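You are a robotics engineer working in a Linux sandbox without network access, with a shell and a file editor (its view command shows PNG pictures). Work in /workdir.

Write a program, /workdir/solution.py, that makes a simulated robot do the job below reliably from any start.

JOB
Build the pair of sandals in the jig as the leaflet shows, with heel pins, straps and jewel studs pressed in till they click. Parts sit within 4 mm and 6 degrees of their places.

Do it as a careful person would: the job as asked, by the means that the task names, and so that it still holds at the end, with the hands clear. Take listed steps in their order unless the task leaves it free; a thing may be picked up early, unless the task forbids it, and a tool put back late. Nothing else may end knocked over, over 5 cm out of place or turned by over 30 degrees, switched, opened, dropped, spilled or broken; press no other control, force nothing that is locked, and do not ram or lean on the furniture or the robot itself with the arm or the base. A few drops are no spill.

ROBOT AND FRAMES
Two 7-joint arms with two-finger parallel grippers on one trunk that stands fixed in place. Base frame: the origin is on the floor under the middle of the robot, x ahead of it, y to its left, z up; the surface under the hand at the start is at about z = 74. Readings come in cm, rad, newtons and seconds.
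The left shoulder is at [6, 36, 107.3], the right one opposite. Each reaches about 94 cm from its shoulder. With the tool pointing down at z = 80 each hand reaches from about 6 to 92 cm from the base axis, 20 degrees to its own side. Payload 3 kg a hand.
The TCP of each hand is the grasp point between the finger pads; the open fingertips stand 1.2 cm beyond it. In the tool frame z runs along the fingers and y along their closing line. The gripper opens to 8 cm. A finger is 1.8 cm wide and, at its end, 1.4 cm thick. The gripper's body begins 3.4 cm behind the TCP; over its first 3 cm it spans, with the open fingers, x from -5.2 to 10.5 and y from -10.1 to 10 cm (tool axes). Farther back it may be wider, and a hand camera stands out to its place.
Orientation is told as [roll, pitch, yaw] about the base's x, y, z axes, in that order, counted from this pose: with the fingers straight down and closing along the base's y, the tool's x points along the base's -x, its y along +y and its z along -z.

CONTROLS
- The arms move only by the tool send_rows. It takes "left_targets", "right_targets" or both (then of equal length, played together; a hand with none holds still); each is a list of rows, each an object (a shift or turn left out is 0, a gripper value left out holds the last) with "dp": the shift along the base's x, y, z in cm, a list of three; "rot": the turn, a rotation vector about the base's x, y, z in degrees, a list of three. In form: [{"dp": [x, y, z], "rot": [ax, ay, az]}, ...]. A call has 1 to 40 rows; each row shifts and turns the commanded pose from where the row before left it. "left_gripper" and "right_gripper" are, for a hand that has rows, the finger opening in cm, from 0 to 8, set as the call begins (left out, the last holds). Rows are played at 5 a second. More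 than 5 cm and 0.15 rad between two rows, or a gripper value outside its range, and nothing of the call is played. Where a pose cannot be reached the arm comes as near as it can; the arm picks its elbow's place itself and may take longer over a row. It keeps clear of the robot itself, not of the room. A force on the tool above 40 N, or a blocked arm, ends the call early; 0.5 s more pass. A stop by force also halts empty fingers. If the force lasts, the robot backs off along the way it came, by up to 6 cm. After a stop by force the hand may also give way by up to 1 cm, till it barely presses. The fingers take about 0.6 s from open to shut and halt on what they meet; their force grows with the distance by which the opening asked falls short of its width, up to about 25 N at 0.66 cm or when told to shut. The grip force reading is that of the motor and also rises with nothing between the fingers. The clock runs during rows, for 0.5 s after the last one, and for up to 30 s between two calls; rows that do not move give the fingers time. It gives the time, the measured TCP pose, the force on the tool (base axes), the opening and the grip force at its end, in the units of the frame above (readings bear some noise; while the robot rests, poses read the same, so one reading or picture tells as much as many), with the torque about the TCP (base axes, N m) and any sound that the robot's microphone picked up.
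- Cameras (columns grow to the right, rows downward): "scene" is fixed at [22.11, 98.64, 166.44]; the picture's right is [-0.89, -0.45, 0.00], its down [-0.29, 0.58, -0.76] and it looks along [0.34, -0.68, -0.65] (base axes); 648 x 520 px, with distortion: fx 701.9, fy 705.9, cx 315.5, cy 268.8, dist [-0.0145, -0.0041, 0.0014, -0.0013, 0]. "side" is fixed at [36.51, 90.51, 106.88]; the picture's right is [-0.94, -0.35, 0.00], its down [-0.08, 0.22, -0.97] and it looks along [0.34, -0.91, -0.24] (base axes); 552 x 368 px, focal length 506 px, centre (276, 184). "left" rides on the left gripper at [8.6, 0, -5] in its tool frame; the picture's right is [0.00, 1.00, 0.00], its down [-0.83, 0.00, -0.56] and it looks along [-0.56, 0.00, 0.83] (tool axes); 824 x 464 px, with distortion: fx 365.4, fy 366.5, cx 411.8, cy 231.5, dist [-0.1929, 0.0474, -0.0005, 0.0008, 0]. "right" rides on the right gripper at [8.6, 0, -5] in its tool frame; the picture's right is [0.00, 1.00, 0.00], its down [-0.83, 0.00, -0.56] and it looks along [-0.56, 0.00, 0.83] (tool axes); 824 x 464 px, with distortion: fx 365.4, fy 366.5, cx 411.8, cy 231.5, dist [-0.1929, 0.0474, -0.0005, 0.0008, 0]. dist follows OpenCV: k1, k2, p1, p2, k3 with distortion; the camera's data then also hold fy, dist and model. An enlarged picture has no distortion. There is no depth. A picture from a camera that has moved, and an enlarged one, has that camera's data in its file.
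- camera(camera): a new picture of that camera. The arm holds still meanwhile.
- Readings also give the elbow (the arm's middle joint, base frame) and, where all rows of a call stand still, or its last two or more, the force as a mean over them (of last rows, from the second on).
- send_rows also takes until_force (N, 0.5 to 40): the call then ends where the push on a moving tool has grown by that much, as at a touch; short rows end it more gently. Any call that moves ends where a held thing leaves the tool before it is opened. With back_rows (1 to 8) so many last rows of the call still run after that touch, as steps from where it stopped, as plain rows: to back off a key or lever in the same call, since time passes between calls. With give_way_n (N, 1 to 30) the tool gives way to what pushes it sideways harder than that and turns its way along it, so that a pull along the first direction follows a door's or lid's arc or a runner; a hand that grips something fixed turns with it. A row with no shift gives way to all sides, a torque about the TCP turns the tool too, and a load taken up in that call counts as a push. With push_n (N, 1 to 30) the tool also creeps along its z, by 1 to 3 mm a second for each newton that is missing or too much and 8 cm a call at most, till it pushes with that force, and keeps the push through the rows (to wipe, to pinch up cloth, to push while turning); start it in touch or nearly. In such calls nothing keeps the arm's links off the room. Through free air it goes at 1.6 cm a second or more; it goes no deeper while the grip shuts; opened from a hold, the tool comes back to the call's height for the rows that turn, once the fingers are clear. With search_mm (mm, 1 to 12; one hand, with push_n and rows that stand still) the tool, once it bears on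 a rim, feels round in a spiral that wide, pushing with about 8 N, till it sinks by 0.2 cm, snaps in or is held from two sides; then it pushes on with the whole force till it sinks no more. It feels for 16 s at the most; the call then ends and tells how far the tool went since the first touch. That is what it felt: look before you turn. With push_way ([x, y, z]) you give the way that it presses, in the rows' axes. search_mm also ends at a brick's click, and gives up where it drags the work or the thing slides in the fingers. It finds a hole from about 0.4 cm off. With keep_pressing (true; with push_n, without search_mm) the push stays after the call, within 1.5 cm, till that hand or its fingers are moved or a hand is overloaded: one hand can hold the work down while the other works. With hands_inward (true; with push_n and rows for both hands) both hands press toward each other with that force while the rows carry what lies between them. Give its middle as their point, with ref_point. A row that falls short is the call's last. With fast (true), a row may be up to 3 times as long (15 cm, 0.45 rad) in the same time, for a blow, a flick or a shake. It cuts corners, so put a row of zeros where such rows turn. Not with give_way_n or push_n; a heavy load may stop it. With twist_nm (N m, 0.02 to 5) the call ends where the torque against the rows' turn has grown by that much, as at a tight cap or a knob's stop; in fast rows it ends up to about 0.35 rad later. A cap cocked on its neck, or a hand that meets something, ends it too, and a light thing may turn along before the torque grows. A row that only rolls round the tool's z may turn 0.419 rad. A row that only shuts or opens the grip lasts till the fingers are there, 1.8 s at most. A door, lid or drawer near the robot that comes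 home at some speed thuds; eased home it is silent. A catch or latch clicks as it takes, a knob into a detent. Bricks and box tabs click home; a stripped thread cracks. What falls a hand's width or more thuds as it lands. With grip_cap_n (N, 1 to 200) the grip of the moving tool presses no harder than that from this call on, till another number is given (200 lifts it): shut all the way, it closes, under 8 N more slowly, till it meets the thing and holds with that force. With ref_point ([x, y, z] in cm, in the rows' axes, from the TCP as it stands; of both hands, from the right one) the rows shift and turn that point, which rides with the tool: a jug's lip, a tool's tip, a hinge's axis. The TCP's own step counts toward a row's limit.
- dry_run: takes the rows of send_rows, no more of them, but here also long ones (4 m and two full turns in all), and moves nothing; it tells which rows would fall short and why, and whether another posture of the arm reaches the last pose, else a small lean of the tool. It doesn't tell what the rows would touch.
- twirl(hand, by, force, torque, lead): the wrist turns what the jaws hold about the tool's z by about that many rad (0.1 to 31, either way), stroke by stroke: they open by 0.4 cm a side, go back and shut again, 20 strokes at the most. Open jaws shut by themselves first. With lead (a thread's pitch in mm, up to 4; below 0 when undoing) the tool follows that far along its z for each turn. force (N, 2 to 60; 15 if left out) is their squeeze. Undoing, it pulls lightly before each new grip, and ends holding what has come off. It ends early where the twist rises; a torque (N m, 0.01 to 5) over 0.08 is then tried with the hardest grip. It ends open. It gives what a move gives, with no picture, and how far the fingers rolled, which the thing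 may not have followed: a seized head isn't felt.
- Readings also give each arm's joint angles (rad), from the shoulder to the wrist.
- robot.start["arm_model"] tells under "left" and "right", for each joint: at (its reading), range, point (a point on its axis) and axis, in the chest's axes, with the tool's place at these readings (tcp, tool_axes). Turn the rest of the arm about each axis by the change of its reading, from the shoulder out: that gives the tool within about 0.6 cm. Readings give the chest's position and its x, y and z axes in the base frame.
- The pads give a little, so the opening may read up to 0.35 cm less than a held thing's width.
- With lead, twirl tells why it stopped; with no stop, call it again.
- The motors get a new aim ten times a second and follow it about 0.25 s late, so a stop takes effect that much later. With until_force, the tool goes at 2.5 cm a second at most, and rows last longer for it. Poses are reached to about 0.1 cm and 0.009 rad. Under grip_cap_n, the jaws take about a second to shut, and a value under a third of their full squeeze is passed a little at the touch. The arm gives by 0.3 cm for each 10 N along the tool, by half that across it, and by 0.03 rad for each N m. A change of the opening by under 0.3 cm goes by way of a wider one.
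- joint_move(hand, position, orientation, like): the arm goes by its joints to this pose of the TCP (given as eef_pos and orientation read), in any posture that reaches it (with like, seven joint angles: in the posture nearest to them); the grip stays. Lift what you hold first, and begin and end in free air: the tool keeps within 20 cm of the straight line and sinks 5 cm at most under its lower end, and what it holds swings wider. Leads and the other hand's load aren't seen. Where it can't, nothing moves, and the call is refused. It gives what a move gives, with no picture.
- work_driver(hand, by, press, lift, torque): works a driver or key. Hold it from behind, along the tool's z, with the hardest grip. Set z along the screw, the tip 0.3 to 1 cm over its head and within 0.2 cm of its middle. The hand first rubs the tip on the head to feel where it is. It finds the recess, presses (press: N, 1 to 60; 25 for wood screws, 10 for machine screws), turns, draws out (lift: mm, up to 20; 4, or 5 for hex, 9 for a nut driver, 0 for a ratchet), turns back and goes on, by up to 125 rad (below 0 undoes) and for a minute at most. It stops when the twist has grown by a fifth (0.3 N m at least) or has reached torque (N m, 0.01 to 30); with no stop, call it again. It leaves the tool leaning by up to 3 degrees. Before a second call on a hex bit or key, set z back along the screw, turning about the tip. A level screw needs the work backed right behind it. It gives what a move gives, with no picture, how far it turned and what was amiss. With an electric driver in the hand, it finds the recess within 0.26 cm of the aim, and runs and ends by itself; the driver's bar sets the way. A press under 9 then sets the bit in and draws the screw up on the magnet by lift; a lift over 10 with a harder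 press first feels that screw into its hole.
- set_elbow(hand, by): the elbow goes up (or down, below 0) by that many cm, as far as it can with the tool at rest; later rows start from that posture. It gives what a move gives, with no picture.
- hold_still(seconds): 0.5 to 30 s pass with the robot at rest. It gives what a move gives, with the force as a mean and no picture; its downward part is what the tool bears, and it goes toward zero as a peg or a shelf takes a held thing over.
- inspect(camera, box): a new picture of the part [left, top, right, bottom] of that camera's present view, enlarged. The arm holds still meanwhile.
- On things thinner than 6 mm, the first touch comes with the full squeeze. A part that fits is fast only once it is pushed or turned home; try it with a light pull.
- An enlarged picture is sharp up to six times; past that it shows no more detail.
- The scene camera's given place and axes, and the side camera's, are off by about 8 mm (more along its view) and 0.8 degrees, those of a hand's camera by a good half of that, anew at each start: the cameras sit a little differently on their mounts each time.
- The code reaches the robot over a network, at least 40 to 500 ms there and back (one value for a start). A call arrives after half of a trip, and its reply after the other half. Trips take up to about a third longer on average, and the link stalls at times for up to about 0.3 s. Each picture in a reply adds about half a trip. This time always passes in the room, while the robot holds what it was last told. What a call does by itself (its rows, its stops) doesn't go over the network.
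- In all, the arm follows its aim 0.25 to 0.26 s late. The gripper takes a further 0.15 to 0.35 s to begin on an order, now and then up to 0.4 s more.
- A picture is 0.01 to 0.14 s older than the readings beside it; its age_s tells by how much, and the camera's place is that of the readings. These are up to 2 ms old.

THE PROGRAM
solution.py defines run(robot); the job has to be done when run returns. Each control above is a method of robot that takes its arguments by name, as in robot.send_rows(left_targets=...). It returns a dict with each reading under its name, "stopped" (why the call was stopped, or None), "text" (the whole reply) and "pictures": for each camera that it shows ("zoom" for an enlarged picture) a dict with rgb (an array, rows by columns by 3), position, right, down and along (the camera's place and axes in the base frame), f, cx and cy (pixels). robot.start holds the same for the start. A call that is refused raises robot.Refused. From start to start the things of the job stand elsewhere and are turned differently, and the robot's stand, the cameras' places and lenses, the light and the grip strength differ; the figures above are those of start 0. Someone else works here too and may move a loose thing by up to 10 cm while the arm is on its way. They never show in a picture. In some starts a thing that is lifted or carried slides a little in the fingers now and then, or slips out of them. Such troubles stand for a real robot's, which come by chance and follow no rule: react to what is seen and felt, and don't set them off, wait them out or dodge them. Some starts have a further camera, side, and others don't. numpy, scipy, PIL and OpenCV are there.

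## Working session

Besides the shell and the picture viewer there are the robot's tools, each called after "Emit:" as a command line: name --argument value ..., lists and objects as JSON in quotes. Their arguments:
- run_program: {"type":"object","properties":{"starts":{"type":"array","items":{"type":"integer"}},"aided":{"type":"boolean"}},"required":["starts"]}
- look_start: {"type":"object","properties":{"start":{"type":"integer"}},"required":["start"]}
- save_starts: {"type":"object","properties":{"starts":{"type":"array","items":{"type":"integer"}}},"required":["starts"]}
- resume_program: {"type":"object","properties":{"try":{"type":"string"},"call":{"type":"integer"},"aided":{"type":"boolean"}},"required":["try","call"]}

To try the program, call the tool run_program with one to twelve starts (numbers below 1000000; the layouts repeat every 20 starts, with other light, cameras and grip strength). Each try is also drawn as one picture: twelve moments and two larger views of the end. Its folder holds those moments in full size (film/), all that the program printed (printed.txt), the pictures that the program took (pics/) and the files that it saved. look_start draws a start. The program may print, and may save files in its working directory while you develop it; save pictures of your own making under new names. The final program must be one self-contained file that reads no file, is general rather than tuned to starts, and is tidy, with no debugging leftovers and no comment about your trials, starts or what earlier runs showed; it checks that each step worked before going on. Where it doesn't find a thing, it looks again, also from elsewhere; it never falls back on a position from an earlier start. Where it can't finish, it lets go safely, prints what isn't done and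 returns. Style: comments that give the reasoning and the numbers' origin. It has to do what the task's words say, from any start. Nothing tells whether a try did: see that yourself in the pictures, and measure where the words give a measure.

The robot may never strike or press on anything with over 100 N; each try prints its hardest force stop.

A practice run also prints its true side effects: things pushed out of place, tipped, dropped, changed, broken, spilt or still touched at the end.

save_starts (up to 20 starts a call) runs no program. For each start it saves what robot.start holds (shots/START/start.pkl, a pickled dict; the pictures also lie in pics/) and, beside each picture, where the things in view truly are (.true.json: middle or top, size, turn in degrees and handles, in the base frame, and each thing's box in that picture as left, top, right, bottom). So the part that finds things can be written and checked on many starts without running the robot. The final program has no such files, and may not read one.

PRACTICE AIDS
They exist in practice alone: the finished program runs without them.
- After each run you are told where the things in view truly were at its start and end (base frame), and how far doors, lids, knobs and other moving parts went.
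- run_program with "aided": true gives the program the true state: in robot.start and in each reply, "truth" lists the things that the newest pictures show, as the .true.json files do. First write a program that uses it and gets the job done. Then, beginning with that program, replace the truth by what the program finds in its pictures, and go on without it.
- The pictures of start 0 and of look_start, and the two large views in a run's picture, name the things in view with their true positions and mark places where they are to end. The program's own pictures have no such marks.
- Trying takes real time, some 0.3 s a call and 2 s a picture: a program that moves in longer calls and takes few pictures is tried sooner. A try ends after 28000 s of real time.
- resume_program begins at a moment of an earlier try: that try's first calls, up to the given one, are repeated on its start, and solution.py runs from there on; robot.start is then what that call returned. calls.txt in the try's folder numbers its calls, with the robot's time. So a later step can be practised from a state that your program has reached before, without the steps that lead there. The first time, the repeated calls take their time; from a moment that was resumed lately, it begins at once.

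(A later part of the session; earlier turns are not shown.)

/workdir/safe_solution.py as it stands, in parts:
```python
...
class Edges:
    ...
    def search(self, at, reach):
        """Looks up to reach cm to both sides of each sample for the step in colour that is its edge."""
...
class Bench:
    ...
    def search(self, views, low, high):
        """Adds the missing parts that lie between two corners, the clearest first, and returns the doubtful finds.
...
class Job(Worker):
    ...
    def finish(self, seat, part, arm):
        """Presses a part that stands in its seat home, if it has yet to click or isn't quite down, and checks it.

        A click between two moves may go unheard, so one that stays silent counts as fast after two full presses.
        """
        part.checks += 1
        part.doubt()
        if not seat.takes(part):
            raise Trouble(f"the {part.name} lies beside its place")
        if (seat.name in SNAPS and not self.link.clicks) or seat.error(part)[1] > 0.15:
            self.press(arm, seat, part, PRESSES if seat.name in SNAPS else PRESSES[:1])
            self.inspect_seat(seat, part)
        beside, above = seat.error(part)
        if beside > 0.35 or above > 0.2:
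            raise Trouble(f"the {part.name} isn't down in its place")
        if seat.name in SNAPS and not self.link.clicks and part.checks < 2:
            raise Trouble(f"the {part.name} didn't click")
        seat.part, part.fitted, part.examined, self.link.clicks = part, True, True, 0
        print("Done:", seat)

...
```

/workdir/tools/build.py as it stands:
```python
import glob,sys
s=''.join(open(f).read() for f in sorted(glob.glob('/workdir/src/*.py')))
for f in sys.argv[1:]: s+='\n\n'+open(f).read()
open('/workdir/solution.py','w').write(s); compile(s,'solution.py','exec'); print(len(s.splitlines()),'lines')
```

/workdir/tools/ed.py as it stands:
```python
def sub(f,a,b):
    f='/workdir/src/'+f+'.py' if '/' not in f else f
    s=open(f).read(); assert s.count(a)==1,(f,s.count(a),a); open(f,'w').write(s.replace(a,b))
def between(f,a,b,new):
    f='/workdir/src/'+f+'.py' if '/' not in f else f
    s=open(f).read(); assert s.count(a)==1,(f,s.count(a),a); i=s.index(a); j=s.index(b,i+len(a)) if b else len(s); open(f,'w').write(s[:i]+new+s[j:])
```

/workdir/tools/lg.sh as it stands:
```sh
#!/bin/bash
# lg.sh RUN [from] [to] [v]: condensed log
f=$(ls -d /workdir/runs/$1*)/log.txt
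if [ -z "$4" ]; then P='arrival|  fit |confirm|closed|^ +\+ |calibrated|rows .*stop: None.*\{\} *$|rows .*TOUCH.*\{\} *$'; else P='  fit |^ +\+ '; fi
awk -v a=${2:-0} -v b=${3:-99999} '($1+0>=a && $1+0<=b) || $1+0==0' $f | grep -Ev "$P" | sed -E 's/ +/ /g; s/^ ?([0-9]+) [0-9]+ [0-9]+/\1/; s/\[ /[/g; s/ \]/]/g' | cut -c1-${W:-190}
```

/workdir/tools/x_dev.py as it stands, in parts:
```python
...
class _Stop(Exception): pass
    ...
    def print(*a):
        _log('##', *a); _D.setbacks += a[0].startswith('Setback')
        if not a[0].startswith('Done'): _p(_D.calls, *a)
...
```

```bash
cd /workdir; W=200 tools/lg.sh 024_start91 575 610 v | grep -v "^left_\|^$" | head -70
```

```text
575 rows left 10 {'push_n': 8} stop: None F [-3.1, 1.9, 8.6] op 0.0 {} ('', [68.47, 11.98, 79.97])
576 rows left 4 {} stop: None F [-0.4, -0.3, -0.3] op 0.0 {} 
576 arrival [0.09 -0.03 0.4 0. 0. 0.]
577 rows left 2 {} stop: None F [-0.3, 0.4, -0.2] op 0.0 {} 
577 arrival [-0.05 -0. -0. 0. 0. 0.]
578 rows left 2 {'left_gripper': 8.0} stop: None F [0.5, 0.2, -0.2] op 7.98 {} 
579 rows left 14 {} stop: None F [0.5, 0.0, -0.2] op 7.98 {} 
579 arrival [-0.12 0.1 -0.05 0. 0.14 -0.19]
580 rows right 3 {'right_gripper': 8.0} stop: None F [-0.3, -0.8, 0.5] op 8.02 {} 
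580 arrival [0.08 0.08 -0.1 -0.06 0.03 -0.25]
580 pressed 1
582 seat [0.1 0.02] [15.85 4.99 1.88 -0.68 0.19 -1.] wanted [15.87 4.99 1.9 0. 0. 0.34]
582 ## Done: low strap of the left sandal
583 rows right 15 {} stop: None F [1.0, -0.6, -0.2] op 8.02 {} 
583 arrival [-0.02 0.16 0.04 -0.1 -0.02 0.15]
584 PLAN low strap [29.37 -35.21 1.21 -4.27 0.21 171.86] -> low strap of the right sandal 1.0 r w6.2/7.2 th8 lean10 yaw-8 c0.1 | r w6.2/7.2 th8 lean8 yaw178 c0.3 
585 rows right 14 {'right_gripper': 7.16} stop: None F [0.2, -0.4, -0.5] op 7.21 {} 
585 arrival [-0.01 -0.17 0.02 0.18 -0.21 -0.32]
586 confirm [0.28 0.43 0.19] [-0.02 0.01 -0.02]
587 rows right 3 {} stop: None F [-0.1, 0.1, 0.0] op 7.21 {} 
587 arrival [-0.07 -0.08 -0.01 0.09 0.01 0.36]
588 rows right 11 {'until_force': 5} stop: None F [0.5, -0.2, 0.2] op 7.21 {} 
588 arrival [-0. 0.06 0.04 0.07 0.05 -0.15]
589 rows right 2 {} stop: None F [-0.3, -0.3, -0.7] op 7.21 {} 
589 arrival [-0.03 -0.01 -0.07 0.07 0.05 -0.15]
590 rows right 2 {} stop: None F [-0.4, -0.4, 0.3] op 7.21 {} 
590 arrival [0.02 0.07 0.06 0.07 0.05 -0.15]
591 rows right 2 {} stop: None F [0.0, -0.3, 0.2] op 7.21 {} 
591 arrival [-0.04 -0.04 -0.06 -0.35 0.17 0.49]
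592 rows right 3 {'right_gripper': 0.0} stop: None F [0.1, 0.2, -0.4] op 6.09 {} 
592 closed 6.09 of 6.16 grip 43.4 off [-0.03 -0.04 -0.04 -0.29 0.17 0.49]
593 rows right 6 {'until_force': 15} stop: None F [0.0, -1.2, -0.8] op 6.09 {} 
593 arrival [0.03 -0.03 0.02 -0.06 0. 0.]
594 load 0.73 [-0.04 -0.05 -0.1] [0.94 8.1 -0.06] ['v164']
595 rows right 29 {} stop: None F [-0.4, -0.4, 0.0] op 6.1 {} 
595 arrival [1.92 7.84 -5.59 6.36 3.58 47.81]
595 ## Setback: the right hand didn't arrive (out of reach)
596 rows right 2 {} stop: None F [0.5, 0.9, -0.4] op 6.1 {} 
597 rows right 22 {} stop: None F [0.2, -0.1, -0.3] op 6.1 {} 
597 arrival [-0.02 0. -0.06 0. 0.28 0.04]
598 rows right 9 {'until_force': 3} stop: stopped in row 8 (right hand): TOUCH F [-0.2, 1.2, 0.3] op 6.1 {} 
598 arrival [-0.16 0.05 -0.18 -0.02 0.28 -0.01]
598 let go at [-8.9 -16.96 1.14 -0.01 -0.28 -179.98]
599 rows right 3 {'right_gripper': 7.1899999999999995} stop: None F [-0.6, -0.4, -0.3] op 7.21 {} 
600 rows right 6 {} stop: None F [-0.6, 0.5, -0.2] op 7.21 {} 
600 arrival [-0.04 0.02 -0.07 0.11 -0. -0.]
601 rows right 13 {} stop: None F [-0.3, -0.3, -0.4] op 7.21 {} 
601 arrival [0.16 0.03 0.03 0.01 0.38 -0.08]
601 UNWIND right [0.98 -1.41 -1.22 2.46 -1.19 1.67 0.35] [-4.74 -65.81 115.08]
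602 unwound [-0.49 -0.32 -0.04 2.58 -0.02 0.88 -0.52] [3.68 -35.39 140.05] [-0.02 -0.03 -0.08 0.17 -0. -0.29] None time_s: 1125.0
603 rows right 13 {'right_gripper': 8.0} stop: None F [0.0, -0.8, 0.8] op 7.99 {} 
603 arrival [0.08 0.11 0.02 -0.47 0.03 0.32]
605 rows right 19 {'right_gripper': 8.0} stop: None F [0.0, -0.5, -0.8] op 7.99 {} 
605 arrival [0.12 -0.13 -0.14 0.24 -0.15 -0.23]
606 examined low strap [-8.9 -16.96 0.92 -0. -0. -179.98] 0.00 -> low strap [-8.94 -17.23 1.03 -0.02 0.03 -177.03] 0.80 True ['v164', 'v165', 'v166']
607 PLAN low strap [-8.94 -17.23 1.03 -0.02 0.03 -177.03] -> low strap of the right sandal 1.1 r w6.2/7.2 th0 lean0 yaw2 c0.0 | r w6.2/7.2 th0 lean0 yaw-1 c0.2 
608 rows right 19 {'right_gripper': 7.16} stop: None F [-0.3, -0.3, 0.5] op 7.19 {} 
608 arrival [0.03 -0.09 -0.02 0.03 0.3 0.1]
609 confirm [-0.04 0.05 0.07] [-0.01 0.02 -0.03]
610 rows right 4 {} stop: None F [0.8, 0.7, -0.6] op 7.19 {} 
610 arrival [0. 0.03 -0.03 -0. -0.21 0.05]
```

```bash
cd /workdir; W=200 tools/lg.sh 024_start67 302 335 v | grep -v "^left_\|^$" | grep -v "arrival" | head -50; echo ......; W=200 tools/lg.sh 024_start67 494 512 v | grep -v "^left_\|^$" | head -50
```

```text
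302 PLAN shank [3.47 -38.02 1.04 0.06 -15.63 -112.91] -> shank of the right sandal 3.5 r w1.5/2.5 th17 lean2 yaw67 c0.2 | r w1.5/2.5 th17 lean17 yaw-179 c1.4 
303 rows right 13 {'right_gripper': 2.5} stop: None F [0.0, 0.4, 0.3] op 2.52 {} 
304 confirm [0.02 -0.63 0.39] [0.02 0.02 -0.03]
305 rows right 4 {} stop: None F [-0.2, -0.6, 0.2] op 2.52 {} 
306 rows right 11 {'until_force': 5} stop: None F [0.3, -0.2, 0.3] op 2.52 {} 
307 rows right 3 {'right_gripper': 0.0} stop: None F [-0.5, -0.1, 0.2] op 1.4 {} 
307 closed 1.4 of 1.50 grip 42.0 off [-0.04 0.03 0.02 0.05 0.06 0.02]
308 rows right 6 {'until_force': 15} stop: None F [0.4, -0.4, -0.4] op 1.4 {} 
309 load 0.83 [-0.3 0.07 0.19] [-1.16 -0.88 0.16] ['v098']
310 rows right 10 {'until_force': 5} stop: None F [-0.8, -0.3, -1.4] op 1.4 {} 
310 let go at [3.56 -37.65 0.83 -0.43 -14.39 -112.51]
311 rows right 3 {'right_gripper': 2.5} stop: None F [0.9, 0.3, -0.4] op 2.5 {} 
312 rows right 6 {} stop: None F [-0.1, 0.0, 0.7] op 2.5 {} 
312 ## Setback: the shank isn't in the hand as it should be
313 rows right 3 {'right_gripper': 8.0} stop: None F [-0.1, 0.2, -0.6] op 8.01 {} 
315 rows right 21 {'right_gripper': 8.0} stop: None F [-0.3, 0.1, 0.2] op 8.01 {} 
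316 examined shank [3.56 -37.65 0.83 -0.43 -14.39 -112.51] 0.00 -> shank [3.44 -37.98 0.96 -0.23 -14.71 -112.54] 0.78 True ['v098', 'v099', 'v100']
317 PLAN shank [3.44 -37.98 0.96 -0.23 -14.71 -112.54] -> shank of the right sandal 3.7 r w1.5/2.5 th17 lean3 yaw-112 c0.5 | r w1.5/2.5 th17 lean17 yaw0 c1.4 
318 rows right 6 {'right_gripper': 2.5} stop: None F [0.3, 0.0, 0.7] op 2.53 {} 
319 confirm [-0.27 -0.18 -0.13] [-0. -0.04 -0.05]
320 rows right 4 {} stop: None F [-0.3, 0.8, 0.3] op 2.53 {} 
321 rows right 10 {'until_force': 5} stop: None F [-0.3, 0.2, -0.2] op 2.53 {} 
322 rows right 2 {} stop: None F [-0.1, 0.2, 1.0] op 2.53 {} 
323 rows right 3 {'right_gripper': 0.0} stop: None F [0.5, 0.1, 1.0] op 1.38 {} 
323 closed 1.38 of 1.50 grip 42.3 off [-0.02 -0.01 0.01 0.17 -0.25 0.14]
324 rows right 6 {'until_force': 15} stop: None F [-0.2, -0.2, -0.2] op 1.38 {} 
325 load 0.85 [-0.2 0.02 0.23] [-0.35 -1.65 -0.18] ['v102']
326 rows right 19 {} stop: None F [-0.3, -0.6, 0.6] op 1.38 {} 
328 rows left 16 {'left_gripper': 8.0} stop: None F [0.4, 0.4, -0.5] op 8.01 {} 
330 load 0.95 [0.2 -0.02 -0.34] [0.64 1.06 0.53] ['v103', 'v104']
330 support [-0.02 -5.01 4.84 0.21 -0.19 0.17] part [-0.09 -4.98 7.91 -0.91 1.29 -0.32]
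331 rows right 5 {'until_force': 5} stop: None F [0.0, -0.7, -0.7] op 1.38 {} 
332 rows right 5 {'until_force': 5} stop: None F [-0.2, 0.2, 0.4] op 1.38 {} 
332 let go at [-0.01 -5.06 5.74 -0.27 -0.11 0.52]
333 rows right 3 {'right_gripper': 2.5} stop: None F [0.3, -0.2, 1.5] op 2.5 {} 
334 rows right 6 {} stop: None F [0.1, -0.4, -0.4] op 2.5 {} 
......
494 rows left 14 {} stop: None F [-0.5, -0.2, 0.4] op 8.01 {} 
494 arrival [0.13 0.03 -0.05 -0.13 0.17 -0.25]
495 PLAN tall strap [41.31 -30.54 1. 0.12 0.09 154.51] -> None 6.6 r w2.5/3.5 th33 lean33 yaw46 c2.1 | r w2.5/3.5 th33 lean33 yaw162 c1.2 
496 rows right 12 {'right_gripper': 3.5254712104797363} stop: None F [-0.9, -0.2, 0.7] op 3.52 {} 
496 arrival [-0.11 -0.08 -0.08 0.11 0.07 0.19]
497 confirm [-0.02 0.03 -0.06] [0.01 0. -0.02]
498 rows right 4 {} stop: None F [0.0, -0.2, -0.3] op 3.52 {} 
498 arrival [-0.02 -0.01 0.08 -0.12 -0.05 -0.29]
499 rows right 10 {'until_force': 5} stop: None F [0.0, 0.3, -0.2] op 3.52 {} 
499 arrival [0.07 -0.03 -0. 0.13 0.05 0.08]
500 rows right 2 {} stop: None F [0.0, -0.3, 0.2] op 3.52 {} 
500 arrival [0.02 0.05 0.02 0.13 0.05 0.08]
501 rows right 3 {'right_gripper': 0.0} stop: None F [-0.9, 0.2, -0.4] op 0.0 {} 
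502 rows right 3 {'right_gripper': 3.5254712104797363} stop: None F [-0.2, -0.1, 0.1] op 3.49 {} 
503 rows right 6 {} stop: None F [0.9, -0.5, 0.7] op 3.49 {} 
503 arrival [0.04 -0.01 -0.06 0. 0. 0.]
503 ## Setback: the fingers didn't close on the tall strap as they should
504 rows right 4 {'right_gripper': 8.0} stop: None F [-0.3, -0.7, 0.1] op 8.0 {} 
504 arrival [0.01 -0.16 -0.07 -0.04 -0.06 -0.04]
506 rows right 10 {'right_gripper': 8.0} stop: None F [0.1, 0.2, 0.0] op 8.0 {} 
506 arrival [0.07 0.15 -0.02 -0.05 -0.16 -0.17]
508 rows right 4 {'right_gripper': 8.0} stop: None F [-0.4, -0.7, -0.3] op 8.0 {} 
508 arrival [0.02 -0. -0.04 0.07 -0.39 0.23]
509 search [32.07 -39.79] [50.57 -21.28] ['v145', 'v146', 'v147'] 
509 examined tall strap [41.32 -30.54 0.98 0.15 0.07 154.45] 0.00 -> tall strap [41.32 -30.54 0.98 0.15 0.07 154.45] 0.00 False ['v145', 'v146', 'v147']
510 PLAN low strap [39.79 -37.37 0.97 0. 0.04 94.1] -> None 3.9 r w1.8/2.8 th27 lean26 yaw4 c1.3 | r w1.8/2.8 th27 lean27 yaw90 c1.5 
511 rows right 4 {'right_gripper': 2.8} stop: None F [0.3, 1.1, -0.5] op 2.78 {} 
511 arrival [0.06 0.02 0.12 -0.13 0.22 -0.14]
512 confirm [-0.04 0.03 0.19] [0. 0. 0.02]
```

```bash
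cd /workdir; W=200 tools/lg.sh 024_start67 570 615 | grep -v "^left_\|^$" | head -40; echo ......; W=200 tools/lg.sh 024_start69 380 425 | grep -v "^left_\|^$" | head -50
```

```text
575 load 0.83 [-0.03 0.02 -0.03] [0.03 4.63 0.27] ['v164']
580 load 0.62 [0.25 0.03 -0.11] [0.11 2.11 2.5] ['v165', 'v166']
580 support [-0.03 4.83 5.43 -0.03 -0.14 0.4] part [15.6 5.03 4.31 -0.39 -2.38 178.16]
588 load 0.60 [0.05 0.01 -0.02] [0.6 0.25 0.09] ['v167', 'v168']
588 support [-0.03 4.85 5.43 -0.1 -0.16 0.29] part [15.84 4.93 4.31 0.36 -0.48 -179.44]
593 load 0.69 [0.06 0. -0.] [0.13 0.06 0.81] ['v169', 'v170']
593 support [-0.03 4.84 5.43 0.01 -0.1 0.42] part [15.86 4.93 4.39 0.17 -0.07 179.75]
598 load 0.66 [0.02 0. -0.] [0.57 1.61 -0.58] ['v171', 'v172']
598 support [-0.03 4.81 5.45 0.05 -0.03 0.56] part [15.79 4.93 4.41 0.97 -1.62 -178.77]
598 ## Setback: the fingers would be in the way of the low strap
602 let go at [-8.98 16.97 1.26 -0.1 -0.2 179.87]
610 examined low strap [-8.97 16.97 0.92 0. 0. 179.87] 0.00 -> low strap [-8.44 16.93 1.04 0.05 -0.06 -177.04] 0.86 True ['v172', 'v173', 'v174']
612 PLAN low strap [-8.44 16.93 1.04 0.05 -0.06 -177.04] -> low strap of the left sandal 1.2 l w6.2/7.2 th0 lean0 yaw2 c0.0 | l w6.2/7.2 th0 lean0 yaw0 c0.2 
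......
380 load 0.90 [0.06 -0.03 -0.06] [-0.49 0.46 0.08] ['v109', 'v110']
380 support [0.07 -5.11 5.42 0.01 -0.14 0.12] part [-0.04 -5.27 12.25 0.66 0.34 60.37]
383 let go at [0.1 -5.01 9.51 -0.14 0.11 60.61]
387 seat [0.26 3.17] [0.1 -5.34 8.95 2.76 -3.23 60.53] wanted [0.07 -5.11 5.9 0. 0. 0.12]
392 rows right 10 {'push_n': 8} stop: None F [-1.3, 0.7, 6.8] op 0.0 {} ('', [52.84, 1.87, 83.79])
393 rows right 10 {'push_n': 15} stop: None F [-2.1, 2.9, 10.4] op 0.0 {} ('', [52.81, 2.02, 82.82])
394 rows right 10 {'push_n': 15} stop: None F [-1.8, 3.6, 10.2] op 0.0 {'heard': 'snap'} ('', [52.77, 2.08, 81.7])
399 pressed 1
401 seat [0.11 0.21] [0.06 -5.01 6.06 -1.5 0.57 60.6] wanted [0.07 -5.11 5.9 0. 0. 0.12]
401 ## Setback: the pin isn't down in its place
405 examined pin [0.06 -5.01 6.06 -1.5 0.57 60.6] 0.00 -> pin [0.08 -5.05 6.07 0.1 -0.24 60.52] 0.86 True ['v114', 'v115', 'v116']
410 rows right 10 {'push_n': 8} stop: None F [-1.1, -1.6, 9.7] op 0.0 {} ('', [52.82, 1.97, 81.67])
415 pressed 1
417 seat [0.17 0.19] [0.05 -4.96 6.04 -1.2 0.84 60.52] wanted [0.07 -5.11 5.9 0. 0. 0.12]
417 ## Done: pin of the right sandal
418 PLAN tall strap [29.98 41.34 0.95 0.04 -0.04 43.77] -> tall strap of the left sandal 0.7 l w6.9/7.9 th8 lean9 yaw43 c0.0 | l w6.9/7.9 th8 lean8 yaw-179 c0.1 
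lef
```

```bash
cd /workdir; cat > tools/st_seat.py <<'EOF'
import glob,re,collections,numpy as np,sys
S=collections.defaultdict(list)
for r in sys.argv[1:]:
  for f in sorted(glob.glob('/workdir/runs/'+r+'*/log.txt')):
    last=None
    for l in open(f):
        m=re.search(r'   seat \[ *(\S+) +(\S+) *\]',l)
        if m: last=(float(m[1]),float(m[2]))
        m=re.search(r'## Done: (.*) of the',l)
        if m: S[m[1].replace('left ','').replace('right ','')].append(last)
for k,v in S.items():
    v=np.array(v); print(k,len(v),'beside',np.percentile(v[:,0],[50,90,100]).round(2),'above',np.percentile(v[:,1],[0,10,50,90,100]).round(2))
EOF
python tools/st_seat.py 017 022 023 024; sed -n 1,403p src/f_plan.py
```

```text
heel tip 34 beside [0.07 0.1  0.11] above [0.03 0.04 0.06 0.1  0.11]
heel 34 beside [0.08 0.13 0.18] above [0.02 0.04 0.06 0.1  0.1 ]
sole 36 beside [0.09 0.15 0.2 ] above [0.03 0.05 0.08 0.11 0.13]
shank 36 beside [0.08 0.14 0.17] above [0.02 0.04 0.06 0.12 0.14]
footbed 30 beside [0.1  0.14 0.19] above [0.02 0.06 0.08 0.12 0.14]
pin 29 beside [0.12 0.18 0.19] above [-0.02 -0.    0.06  0.08  0.19]
tall strap 28 beside [0.08 0.15 0.18] above [-0.01  0.02  0.06  0.09  0.11]
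low strap 26 beside [0.09 0.15 0.3 ] above [-0.01  0.04  0.08  0.12  0.14]
stud 24 beside [0.04 0.08 0.15] above [-0.03 -0.01  0.04  0.06  0.08]


# ---------------------------------------------------------------- ways to hold a part

def on_arch(x, height, y=0):
    return np.array([x, y, arch_height(x) + height])


def plate_pinches(side, thickness, inset):
    middle = thickness / 2
    return [(on_arch(1.7, middle), Y, 5.57 - 2 * inset, 0), (on_arch(0.2, middle), Y, 5.54 - 2 * inset, 0.5),
            (on_arch(6.2, middle, 0.52 * side), turn(Z, 4 * side) @ Y, 5.4 - 2 * inset, 1.5)] + [
        (on_arch(x, middle, y * side), Z, thickness, 2) for x, y in ((-2.1, 0), (13.8, 3.1), (13.8, -3.1))]


def strap_pinches(name):
    arch, band = ARCH[name], BAND[name]
    shoulders = [((0, side * (y - 0.1), z), X, band, 1.2) for y, z in (arch[:4] + arch[1:] - [0, 0.15]) / 2 for side in (1, -1)]
    legs = [((band / 2 - 0.5, side * (arch[1, 0] - 0.15), arch[1, 1]), Y, 0.3, 2) for side in (1, -1)]
    return [((0, 0, arch[1, 1]), Y, 2 * arch[1, 0], 0), ((0, 0, arch[-1, 1] - 0.13), X, band, 0.5),
            ((band / 2 - 0.5, 0, arch[-1, 1] - 0.13), Z, 0.25, 1.5)] + shoulders + legs


def rim_pinches(outline, z, cost):
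    """Across a roundish outline at any heading; friction holds it best where the two contacts lie most nearly opposite."""
    pinches = []
    for axis in (turn(Z, heading) @ X for heading in (0, 22, 45, 68, 90, 112, 135, 158)):
        extent = outline @ axis[:2]
        a, b = (outline[np.abs(extent - end) < 0.02].mean(axis=0) for end in (extent.min(), extent.max()))
        pinches.append(((*(a + b) / 2, z), axis, np.ptp(extent), cost + angle(b - a, axis[:2]) / 15))
    return pinches


def peg_pinches(z, cost):
    """Across both pegs, or on one of them from any side."""
    return [((0, 0, z), X, 3.0, cost)] + [((x, 0, z + 0.1), turn(Z, side * heading) @ Y, 0.6, cost + 1.5)
                                          for x, side in ((-1.2, 1), (1.2, -1)) for heading in (-50, -25, 0, 25, 50)]


# Pairs of faces or edges that lie opposite each other: the point between them, the closing line, the
# width, and a cost that is higher where the hold is less sure.
PINCHES = {
    "heel tip": rim_pinches(heel_outline(1, 1), 0.36, 0.4) + peg_pinches(1.25, 0) + [((0, 1.15, 0.3), Z, 0.6, 2)],
    "heel": rim_pinches(heel_outline(1.18, 1.42), 3.3, 0) + peg_pinches(3.9, 1) + [
        ((0, 0, 0.9), Y, 4.0, 2), ((0, 1.2, 1.7), Z, 3.4, 2)],
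    "left sole": plate_pinches(1, 0.6, 0), "right sole": plate_pinches(-1, 0.6, 0),
    "left footbed": plate_pinches(1, 0.5, 0.05), "right footbed": plate_pinches(-1, 0.5, 0.05),
    "shank": [(on_arch(x, 0.08), Y, 1.5, cost) for x, cost in ((1.8, 0), (0, 0.3), (-1.3, 0.8), (3.3, 0.8), (4.9, 1), (7.2, 1.2))] + [
        (on_arch(x, 0.08, y), axis, 0.16, 1.2) for x, axis in ((-0.8, Z), (4.9, turn(Y, 32) @ Z), (7.2, turn(Y, 32) @ Z))
        for y in (-0.2, 0.2)],
    "pin": [((0, 0, 0.16), Y, 3.38, 0), ((0, 0, -1.9), Y, 0.5, 0.8), ((0, 0, -3.2), Y, 0.5, 1.2), ((1.2, 0, 0.21), Z, 0.42, 1.2)],
    "tall strap": strap_pinches("tall strap"), "low strap": strap_pinches("low strap"),
    "stud": [((0, 0, 0.3), Y, 2.0, 0), ((0, 0, -0.35), Y, 0.44, 1.5), ((0, 0, 0.22), Z, 1.61, 2)],
}
# Where on the pad a pinch may lie (tool x, z), with its cost: the grooves cross at z = 0.38, the pad ends at 1.25.
PAD_SPOTS = ((0, 0.38, 0), (0, 0.75, 0.1), (0, 0.95, 0.25), (0, 1.1, 0.55), (0.5, 0.9, 0.7), (-0.5, 0.9, 0.7))
# Left between a pad and the part on the way in: a few times the error of the part's measured place, or less where
# there is no room. The hand comes in along its fingers for the last few cm.
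GAP, TIGHT, RUN_IN = 0.5, 0.22, 2.5

Hold = collections.namedtuple("Hold", "cost arm number grip width opening tool joints square")
Plan = collections.namedtuple("Plan", "cost pick put meeting")


def inside(solids, points, margin):
    """Which points lie in one of these convex solids, or within a margin of it."""
    hit = np.zeros(points.shape[:-1], bool)
    for solid in solids:
        corners = solid.reshape(-1, 3)
        near = np.ones_like(hit)
        for values, low, high in zip(np.moveaxis(points, -1, 0), corners.min(axis=0), corners.max(axis=0)):
            near &= (values > low - margin) & (values < high + margin)
        if near.any():
            planes = ConvexHull(corners).equations
            hit[near] |= (points[near] @ planes[:, :3].T + planes[:, 3]).max(axis=1) < margin
    return hit


def clashes(points, widths):
    """For a part's points in many tool frames: whether it is in the way of the hand, shut on it or coming in open."""
    beyond = np.where([False, True, False], np.abs(points) - widths[:, None, None] / 2, points)
    which, near = np.nonzero((np.abs(beyond[..., 0]) < 1.3) & (beyond[..., 1] > 0) & (beyond[..., 2] < 1.5))
    beyond, gaps = beyond[which, near], np.minimum(GAP, 4 - widths[which, None] / 2)
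    hit = inside([PAD, BACKING, SHAFT], beyond - 0.1 * Y, 0)
    hit |= inside([PAD, BACKING, SHAFT], beyond - gaps * Y + np.multiply.outer([0, 1, RUN_IN], Z)[:, None], 0.15).any(axis=0)
    return inside(BODY, points, 0.25).any(axis=1) | (np.bincount(which[hit], minlength=len(points)) > 0)


class Grips:
    """All the ways to hold one kind of part: each pinch from every side from which the hand gets at it.

    Where the hand can't be set square to any pinch, it may be skewed by up to 28 degrees, which rubber pads still
    hold; each number above 0 draws other skews. A skewed grip may turn the part square to the pads as they close,
    so each is kept with that outcome too.
    """

    def __init__(self, name, draw=0):
        self.shape, found, skewed = SHAPES[name], [], draw > 0
        ways = 137.5 * np.arange(12 * draw, 12 * draw + 12)       # the golden angle spreads them evenly
        skews = [turn(turn(Y, way) @ X, 28 * (n / 12) ** 0.5) for n, way in enumerate(ways, 1)] if skewed else [np.eye(3)]
        sample = np.float32(self.shape.points[::1 + len(self.shape.points) // 600])
        leverage = max(1, self.shape.radius / 4)        # a long part's weight wrings it out of the pads' tips
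        for point, axis, width, cost in PINCHES[name]:
            first = -Z if abs(axis[2]) < 0.5 else unit(np.cross(axis, Y))
            flips = (1, -1) if self.shape.symmetry == 1 or point[1] or axis[2] else (1,)       # else a spin does the same
            turns = np.repeat(np.arange(0, 360, 9) + 3.4 * draw % 9, len(flips))
            sides = np.array([pose(point, turn(axis, degrees) @ np.c_[np.cross(flip * axis, first), flip * axis, first])
                              for degrees, flip in zip(turns, itertools.cycle(flips))])
            for skew, (x, z, extra) in itertools.product(skews, PAD_SPOTS[2 * skewed:]):
                squares, tools = sides @ pose((-x, 0, -z)), sides @ pose(rotation=skew) @ pose((-x, 0, -z))
                points, widths = placed(np.float32(np.linalg.inv(tools)), sample), np.full(len(tools), width)
                if skewed:      # the pads meet whatever of the part stands out farthest between them
                    between = (np.abs(points[..., 0]) < 0.88) & (np.abs(points[..., 1]) < width / 2 + 0.9) & (np.abs(points[..., 2] - 0.38) < 0.87)
                    low, high = (way * np.where(between, way * points[..., 1], 0).max(axis=1) for way in (-1, 1))
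                    widths, middles = np.maximum(high - low, width), (low + high)[:, None] / 2
                    points[..., 1] -= middles
                    tools[:, :3, 3] += middles * tools[:, :3, 1]
                costs = cost + extra * leverage + 0.15 * (turns % 90 > 0) + angle(skew[1], Y) / 15
                found += itertools.compress(zip(tools, widths, costs, squares), ~clashes(points, widths) & (widths < 7.5))
        self.tools, self.widths, self.costs, self.squares = (np.array(column) for column in zip(*found))

    def only(self, load):
        """Just the grip that a hand really has on its load."""
        other = copy.copy(self)
        other.tools = other.squares = inverse(load.at)[None]
        other.widths, other.costs = np.array([load.width]), np.zeros(1)
        return other

    def holds(self, at, ground, arms, lifts=(0,), among=None, upright=1.0):
        """For each arm and grip, the cheapest way to have the hand on a part in this pose.

        The part may be held up to a lift above that pose. A leaning hand costs more, by the factor
        upright, and so does a tight spot.
        """
        if self.shape.symmetry == ROUND:       # so that one of the spins has the closing line level
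            at = at @ pose(rotation=turn(Z, np.degrees(np.arctan2(at[2, 1], at[2, 0])) * (abs(at[2, 2]) < 0.999)))
        among = np.arange(len(self.tools)) if among is None else among
        parts = np.array([at @ spin for spin in spins(self.shape)])
        tools, numbers = (parts[:, None] @ self.tools[among]).reshape(-1, 4, 4), np.tile(among, len(parts))
        lean, roll = angle(tools[:, :3, 2], -Z), np.abs(90 - angle(tools[:, :3, 1], Z))
        costs = upright * ((lean / 45) ** 2 + (roll / 25) ** 2)
        room = np.where((lean < 70) & (roll < 50) & np.any([arm.may_reach(tools) for arm in arms], axis=0), np.inf, -np.inf)
        for gap, back in ((TIGHT, 0), (0, 0), (TIGHT, RUN_IN / 2), (TIGHT, RUN_IN)):
            left = room >= -max(lifts)
            tools, numbers, costs = tools[left], numbers[left], costs[left]
            room = np.minimum(room[left], headroom(ground, tools @ pose(-back * Z), self.widths[numbers] + 2 * gap))
        lift = np.r_[lifts, 0][np.searchsorted(lifts, -room)]
        tools, numbers, costs, lift = (column[room >= -max(lifts)] for column in (tools, numbers, costs, lift))
        tools[:, 2, 3] += lift
        wide = np.minimum(self.widths[numbers] + 2 * GAP, 8)
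        tight = np.minimum(finger_room(ground, tools, wide, 0.2), finger_room(ground, tools @ pose(-1.5 * Z), wide, 0.2)) < -0.01
        openings = np.where(tight, self.widths[numbers] + 2 * TIGHT, wide)
        costs += 0.8 * tight + 0.5 * (lift - lifts[0]) / max(*lifts, 0.1)
        for margin, cost in ((0.35, 0.8), (0.7, 0.4), (1.2, 0.2)):
            costs += cost * (headroom(ground, tools, openings, margin) < -0.01)
        result = {}
        for arm in arms if len(tools) else []:
            joints, strain = arm.solve(tools, ground)
            total = costs + strain
            for i in np.argsort(-total):
                if np.isfinite(total[i]):
                    n = numbers[i]
                    result[arm, n] = Hold(total[i], arm, n, self.tools[n], self.widths[n], openings[i], tools[i], joints[i],
                                          self.squares[n])
        return result

    def cheapest(self, holds, arm, most):
        """An arm's cheapest holds; of grips that differ only in the spot on the pad, two are enough."""
        kept = []
        for hold in sorted((h for h in holds.values() if h.arm is arm), key=lambda h: h.cost + self.costs[h.number]):
            alike = [k for k in kept if np.allclose(k.grip[:3, :3], hold.grip[:3, :3]) and np.abs(k.grip - hold.grip).max() < 0.8]
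            kept += [hold] * (len(alike) < 2)
            if len(kept) == most:
                break
        return kept

    def plans(self, picks, puts):
        """Plans in which one hand does it all; the less its wrist has to turn, the better."""
        return [Plan(self.costs[pick.number] + pick.cost + put.cost + 0.1 * abs(pick.joints[6] - put.joints[6])
                     + 0.05 * abs(pick.joints[6] - pick.arm.read("joint angles")[6]), pick, put, None)
                for key, pick in picks.items() for put in [puts.get(key)] if put]

    def handovers(self, picks, puts, giver, taker, ground):
        """Plans in which one hand picks the part up and the other takes it over in the air."""
        takes = [(put, spin @ put.grip) for put in self.cheapest(puts, taker, 24) for spin in spins(self.shape, 45)]
        pairs = [(self.costs[pick.number] + pick.cost + self.costs[put.number] + put.cost
                  + (1 + pick.grip[:3, 2] @ grip[:3, 2]) / 2, pick, put._replace(grip=grip))
                 for pick in self.cheapest(picks, giver, 60) for put, grip in takes]
        plans = []
        for cost, pick, put in sorted(pairs, key=lambda pair: pair[0]):
            if len(plans) < 8 and hands_fit(pick, put):
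                strain, meeting = best_meeting(pick, put, ground)
                plans += [Plan(cost + strain, pick, put, meeting)] * bool(np.isfinite(strain))
        return plans


grips_of = functools.lru_cache(None)(Grips)


def hands_fit(one, other):
    """Whether two hands can be on one part at once, open and come away."""
    relative = inverse(one.grip) @ other.grip
    if one.grip[:3, 2] @ other.grip[:3, 2] > 0.2 or inside(BODY, apply(relative, BODY_POINTS), 1.5).any():
        return False
    finger = np.r_[PAD_POINTS, SHAFT_POINTS]
    for own, others in ((0, GAP), (0, 0), (GAP, 0)):
        fingers = apply(relative, np.vstack([(finger + (other.width / 2 + others) * Y) * [1, side, 1] for side in (1, -1)]))
        solids = finger_solids(one.width + 2 * own)
        for away in (np.zeros(3), 1.5 * (Z if own else -relative[:3, 2])):
            if inside(solids, fingers + away, 0.25).any() or inside(BODY, fingers + away, 0.8).any():
                return False
    return not inside(solids, apply(relative, BODY_POINTS), 0.8).any()


def best_meeting(one, other, ground):
    """The part's pose, low over the free strip before the jig, that strains the two arms least."""
    turns = Rotation.random(700, random_state=0).as_matrix()
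    meetings = np.array([pose((-7, 0, height), rotation) for rotation in turns for height in (13, 19)])
    strain = 0.03 * meetings[:, 2, 3]
    for hold in (one, other):       # each hand comes from its own side, and not from below
        along = (meetings @ hold.grip)[:, :3, 2]
        fine = (along[:, 2] < 0.25) & (along[:, 1] * SIDE[hold.arm.hand] < 0.2) & (along[:, 0] > -0.4)
        meetings, strain = meetings[fine], strain[fine]
    for hold in (one, other) * (len(meetings) > 0):
        tools = meetings @ hold.grip
        strain = strain + hold.arm.solve(tools, ground)[1] + 0.5 * (1 + tools[:, 2, 2])
        strain[np.minimum(headroom(ground, tools, 8, 1.5), headroom(ground, tools @ pose(-10 * Z), 8, 1.5)) < 1] = np.inf
    return min(zip(strain, meetings), key=lambda found: found[0], default=(np.inf, None))


# ---------------------------------------------------------------- where the parts belong

Step = collections.namedtuple("Step", "name support offset entry guide lifts")
# The leaflet's order. offset: the part's place on its support. entry: how far above it the two first touch.
# guide: how much deeper it has to go for the tapered pegs or tabs to be surely in their holes; let go there, it slides
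# in by itself. lifts: from how high it may be let go, where the fingers can't go all the way. The pin is let go before
# it starts to rub, 2.85 cm up: from there on it would lift the whole stack if the hand gave way.
STEPS = [
    Step("heel tip", None, (0, 0, 0), 0.3, 0.2, (0, 0.1, 0.18)),
    Step("heel", "heel tip", (0, 0, 0.6), 1.2, 0.22, (0,)),
    Step("{} sole", "heel", (0, 0, 3.4), 1.03, 0.2, (0, 0.2)),
    Step("shank", "{} sole", (0, 0, 0.4), 0.63, 0.3, (0.2, 0.3, 0.4, 0.5)),
    Step("{} footbed", "{} sole", (0, 0, 0.6), 0.45, 0.25, (0, 0.1, 0.2)),
    Step("pin", "{} footbed", (0, 0, 0.5), 4.73, 0.7, (3.15,)),
    Step("tall strap", "{} footbed", (SLOTS["tall strap"][0], 0, -3.5), 0.92, 0.2, (0, 0.2)),
    Step("low strap", "{} footbed", (SLOTS["low strap"][0], 0, -3.5), 0.92, 0.2, (0, 0.2)),
    Step("stud", "tall strap", (0, 0, 4.6), 0.58, 0.2, (0, 0.1)),
]
SNAPS = ("pin", "tall strap", "low strap", "stud")


class Seat:
    """The place of one part in one sandal, and the part that has been put there."""

    def __init__(self, step, side, seats):
        self.name, self.side, self.step, self.part = step.name.format(side), side, step, None
        self.earlier, self.usual = list(seats), None
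        self.jig = pose()       # how the nest looks shifted from close by
        self.support = next((s for s in seats if s.side == side and s.name == str(step.support).format(side)), None)
        self.nominal = (self.support.nominal if self.support else pose((0, NEST * SIDE[side], JIG_TOP))) @ pose(step.offset)

    def __str__(self):
        return f"{self.name} of the {self.side} sandal"

    def pose(self):
        """Level and at its own height, but shifted and turned with its support as that really lies."""
        if not self.support:
            return self.jig @ self.nominal
        x, y, _ = apply(self.support.part.at, self.step.offset)
        heading = twin(self.support.part.shape, self.support.part.at, self.nominal)[:, 0]
        if self.name.endswith("sole"):         # the toe goes between the jig's stops, 13 cm ahead
            heading = (13, self.nominal[1, 3] - y)
        return pose((x, y, self.nominal[2, 3]), turn(Z, np.degrees(np.arctan2(heading[1], heading[0]))))

    def usual_holds(self, bare, arms):
        """The best few holds with which it will be filled, once the parts before it are in place."""
        if self.usual is None:
            grips, ground = grips_of(self.name), bare.bearing([Part(seat.name, seat.nominal) for seat in self.earlier])
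            holds = grips.holds(self.nominal, ground, arms, self.step.lifts, upright=3)
            self.usual = {(arm, hold.number): hold for arm in arms for hold in grips.cheapest(holds, arm, 40)}
        return self.usual

    def is_next(self):
        return not self.part and (not self.support or self.support.part)

    def error(self, part):
        """How far a part's corners lie beside this seat at the most, and how far above it."""
        moved = apply(part.at, part.shape.hull) - apply(twin(part.shape, self.pose(), part.at), part.shape.hull)
        return np.linalg.norm(moved[:, :2], axis=1).max(), moved[:, 2].max()

    def takes(self, part):
        """Whether a part stands in this seat's holes, if not all the way down. A pin can't stand anywhere else."""
        beside, above = self.error(part)
        play = 1.2 if self.name == "pin" else 0.35 + 0.12 * above
        return part.name == self.name and beside < play and above < self.step.entry + 0.1


# ---------------------------------------------------------------- laying a part aside

# Bare table before the racks, for the left hand; those on the other side and before the jig come last.
STRIP = [(x, y) for ys in ((17, 24, 31, 38, 45, 10), (-17, -10, -24, 3, -4, -31)) for x in (-9, -13) for y in ys]
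BARE_TABLE = Ground([])
SPARE = 3       # cm kept free round a part that is laid there, for the fingers that will fetch it


def table_stances(part):
    """How a part may be laid down, with a cost: as nearly upright as it will rest, or as it lies now."""
    resting = STANCES[part.name][0 if stable(part.shape, -Z) else 1:]
    best = max(resting, key=lambda stance: stance[2, 2])
    same = max(resting, key=lambda stance: max((spin[:3, :3] @ stance[2]) @ part.at[2, :3] for spin in spins(part.shape)))
    return [(0, best)] + [(3, same)] * (same is not best)


def lying(shape, stance, heading, x, y):
    """The pose of a part that rests on the table in a stance, with its middle over a spot."""
    rotation = turn(Z, heading) @ stance
    middle = rotation @ shape.centre
    return pose((x - middle[0], y - middle[1], -(shape.hull @ rotation[2]).min()), rotation)


def table_spots(part, ground, hand):
    """For each stance and heading, a pose on the bare table on a hand's side, with its cost."""
    for (extra, stance), heading in itertools.product(table_stances(part), range(-150, 181, 30)):
        for number, (x, y) in enumerate(STRIP):
            at = lying(part.shape, stance, heading, x, y * SIDE[hand])
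            points = apply(at, part.shape.points)
            if points[:, 0].min() > TABLE_EDGE + 2 and ground.at(points, SPARE).max() == 0:
                yield extra + 0.02 * number, at
                break


# ---------------------------------------------------------------- shoving a part out of a corner

Shove = collections.namedtuple("Shove", "cost arm start travel opening")
# The shut fingers or one of the open ones: the opening, and the middle of the tip that shoves.
SHOVERS = ((0, (0, 0, FINGERTIP)), (8, (0, 4.6, FINGERTIP)))


def usable_turns(part, ground, arm, opening, fingertip):
    """Turns of the hand, drawn at random, with which the arm can get a fingertip down to a part."""
    random, count = np.random.default_rng(0), 100000
    tools = np.tile(np.eye(4), (count, 1, 1))
    tools[:, :3, :3] = Rotation.from_euler("ZYZ", random.random((count, 3)) * (360, 62, 360), degrees=True).as_matrix() @ TOOL_DOWN
    points = part.points()
    tools[:, :3, 3] = points[random.integers(len(points), size=count)] + Z - tools[:, :3, :3] @ fingertip
    tools = tools[arm.may_reach(tools)][:12000]
    tools = tools[room_under(ground, tools, BODY_POINTS, 0.1) > 0][:3000]
    return tools[np.isfinite(arm.solve(tools, ground)[1]), :3, :3] if len(tools) else []


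def first_touches(part, way, ground, arm, turns, opening, fingertip):
    """Poses, drawn at random, from which a fingertip meets a part within 3 cm of going one way, and their costs.

    The hand is as low as it can be. The less it leans, the lower it meets the part, and the nearer to its middle, the better.
    """
    random, count = np.random.default_rng(0), 8000
    tools = np.tile(np.eye(4), (count, 1, 1))
    tools[:, :3, :3] = turns[random.integers(len(turns), size=count)]
    middle = apply(part.at, part.shape.middle)
    back, beside = random.uniform(-1, 1.8 - ((part.points() - middle) @ way).min(), count), random.uniform(-1.6, 1.6, count)
    tools[:, :3, 3] = middle - np.outer(back, way) + np.outer(beside, np.cross(Z, way)) - tools[:, :3, :3] @ fingertip
    kept = np.nonzero(arm.may_reach(shifted(pose(), Z) @ tools))[0][:1500]
    tools, beside, alone = tools[kept], beside[kept], BARE_TABLE.bearing([part])
    tools[:, 2, 3] -= headroom(ground.bearing([part]), tools, opening, 0.1)
    bites = -np.array([finger_room(alone, pose(distance * way) @ tools, opening) for distance in (1, 2, 3)])
    height = (tools[:, :3, :3] @ fingertip + tools[:, :3, 3])[:, 2] - part.points()[:, 2].min()
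    costs = (angle(tools[:, :3, 2], -Z) / 45) ** 2 + np.abs(beside) + height
    fine = (bites.max(axis=0) > 0.4) & (height < 1.5)
    return tools[fine], costs[fine]


def ease_of_picking(part, at, ground, arms):
    """What it would cost to pick a part up from about this pose; the more ways there are, the better."""
    for grips in (grips_of(part.name, draw) for draw in (0, 1)):
        costs = [hold.cost + grips.costs[hold.number] for hold in grips.holds(at, ground, arms).values()]
        if costs:
            return np.median(sorted(costs)[:9]) + 4 / len(costs)
    return 20 + np.linalg.norm(at[:2, 3] - (STRIP[1][0], STRIP[1][1] * np.sign(at[1, 3])))      # at least nearer to the free strip


def shoves(part, ground, arms):
    """Ways to shove a part along what it lies on to a better place, best first."""
    found, points = [], part.points()
    shovers = [(arm, usable_turns(part, ground, arm, *shover), *shover) for arm in arms for shover in SHOVERS]
    for heading, (arm, turns, opening, fingertip) in itertools.product(range(0, 360, 20), shovers):
        way, tools = turn(Z, heading) @ X, None
        for distance in range(1, 12 * bool(len(turns))):
            moved = points + distance * way
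            if (ground.at(moved, 0.1) > moved[:, 2] + 0.15).any() or moved[:, 0].min() < TABLE_EDGE + 4:
                break
            if tools is None:
                tools, costs = first_touches(part, way, ground, arm, turns, opening, fingertip)
            free = headroom(ground, pose((distance + 1) * way) @ tools, opening, 0.1) > -0.02
            tools, costs = tools[free], costs[free]
            if distance in (3, 7, 11) and len(tools):
                total = costs + np.maximum(*(arm.solve(pose(d * way) @ tools, ground)[1] for d in (0, distance + 1)))
                total += 0.7 * (headroom(ground, tools, opening, 0.6) < -0.02) + 0.08 * distance
                found.append(Shove(total.min(), arm, tools[total.argmin()], (distance + 1) * way, opening))
    onward = functools.lru_cache(None)(lambda *travel: ease_of_picking(part, shifted(part.at, travel - unit(travel)), ground, arms))
    now = ease_of_picking(part, part.at, ground, arms)
    rated = [shove._replace(cost=shove.cost + onward(*shove.travel)) for shove in found
             if np.isfinite(shove.cost) and onward(*shove.travel) < now - 0.5]
    return sorted(rated, key=lambda shove: shove.cost)
```

```bash
cd /workdir; cp -r src src_bak6; cd tools; python - <<'EOF'
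from ed import *
sub('i_job','''        if beside > 0.35 or above > 0.2:
''','''        if beside > 0.35 or above > (0.35 if self.link.clicks else 0.2):        # a catch may take a little above the seat
''')
EOF
cd ..; python tools/build.py tools/x_dev.py; grep -h "end, cpu" runs/024*/log.txt; rm -rf runs/007* runs/008* runs/009* runs/010* runs/011* runs/012*
```

```text
2788 lines
 735 1408 2073 end, cpu 417 rss 445
 616 1094 1698 end, cpu 261 rss 421
 660 1248 1901 end, cpu 353 rss 428
 701 1368 2001 end, cpu 368 rss 438
```

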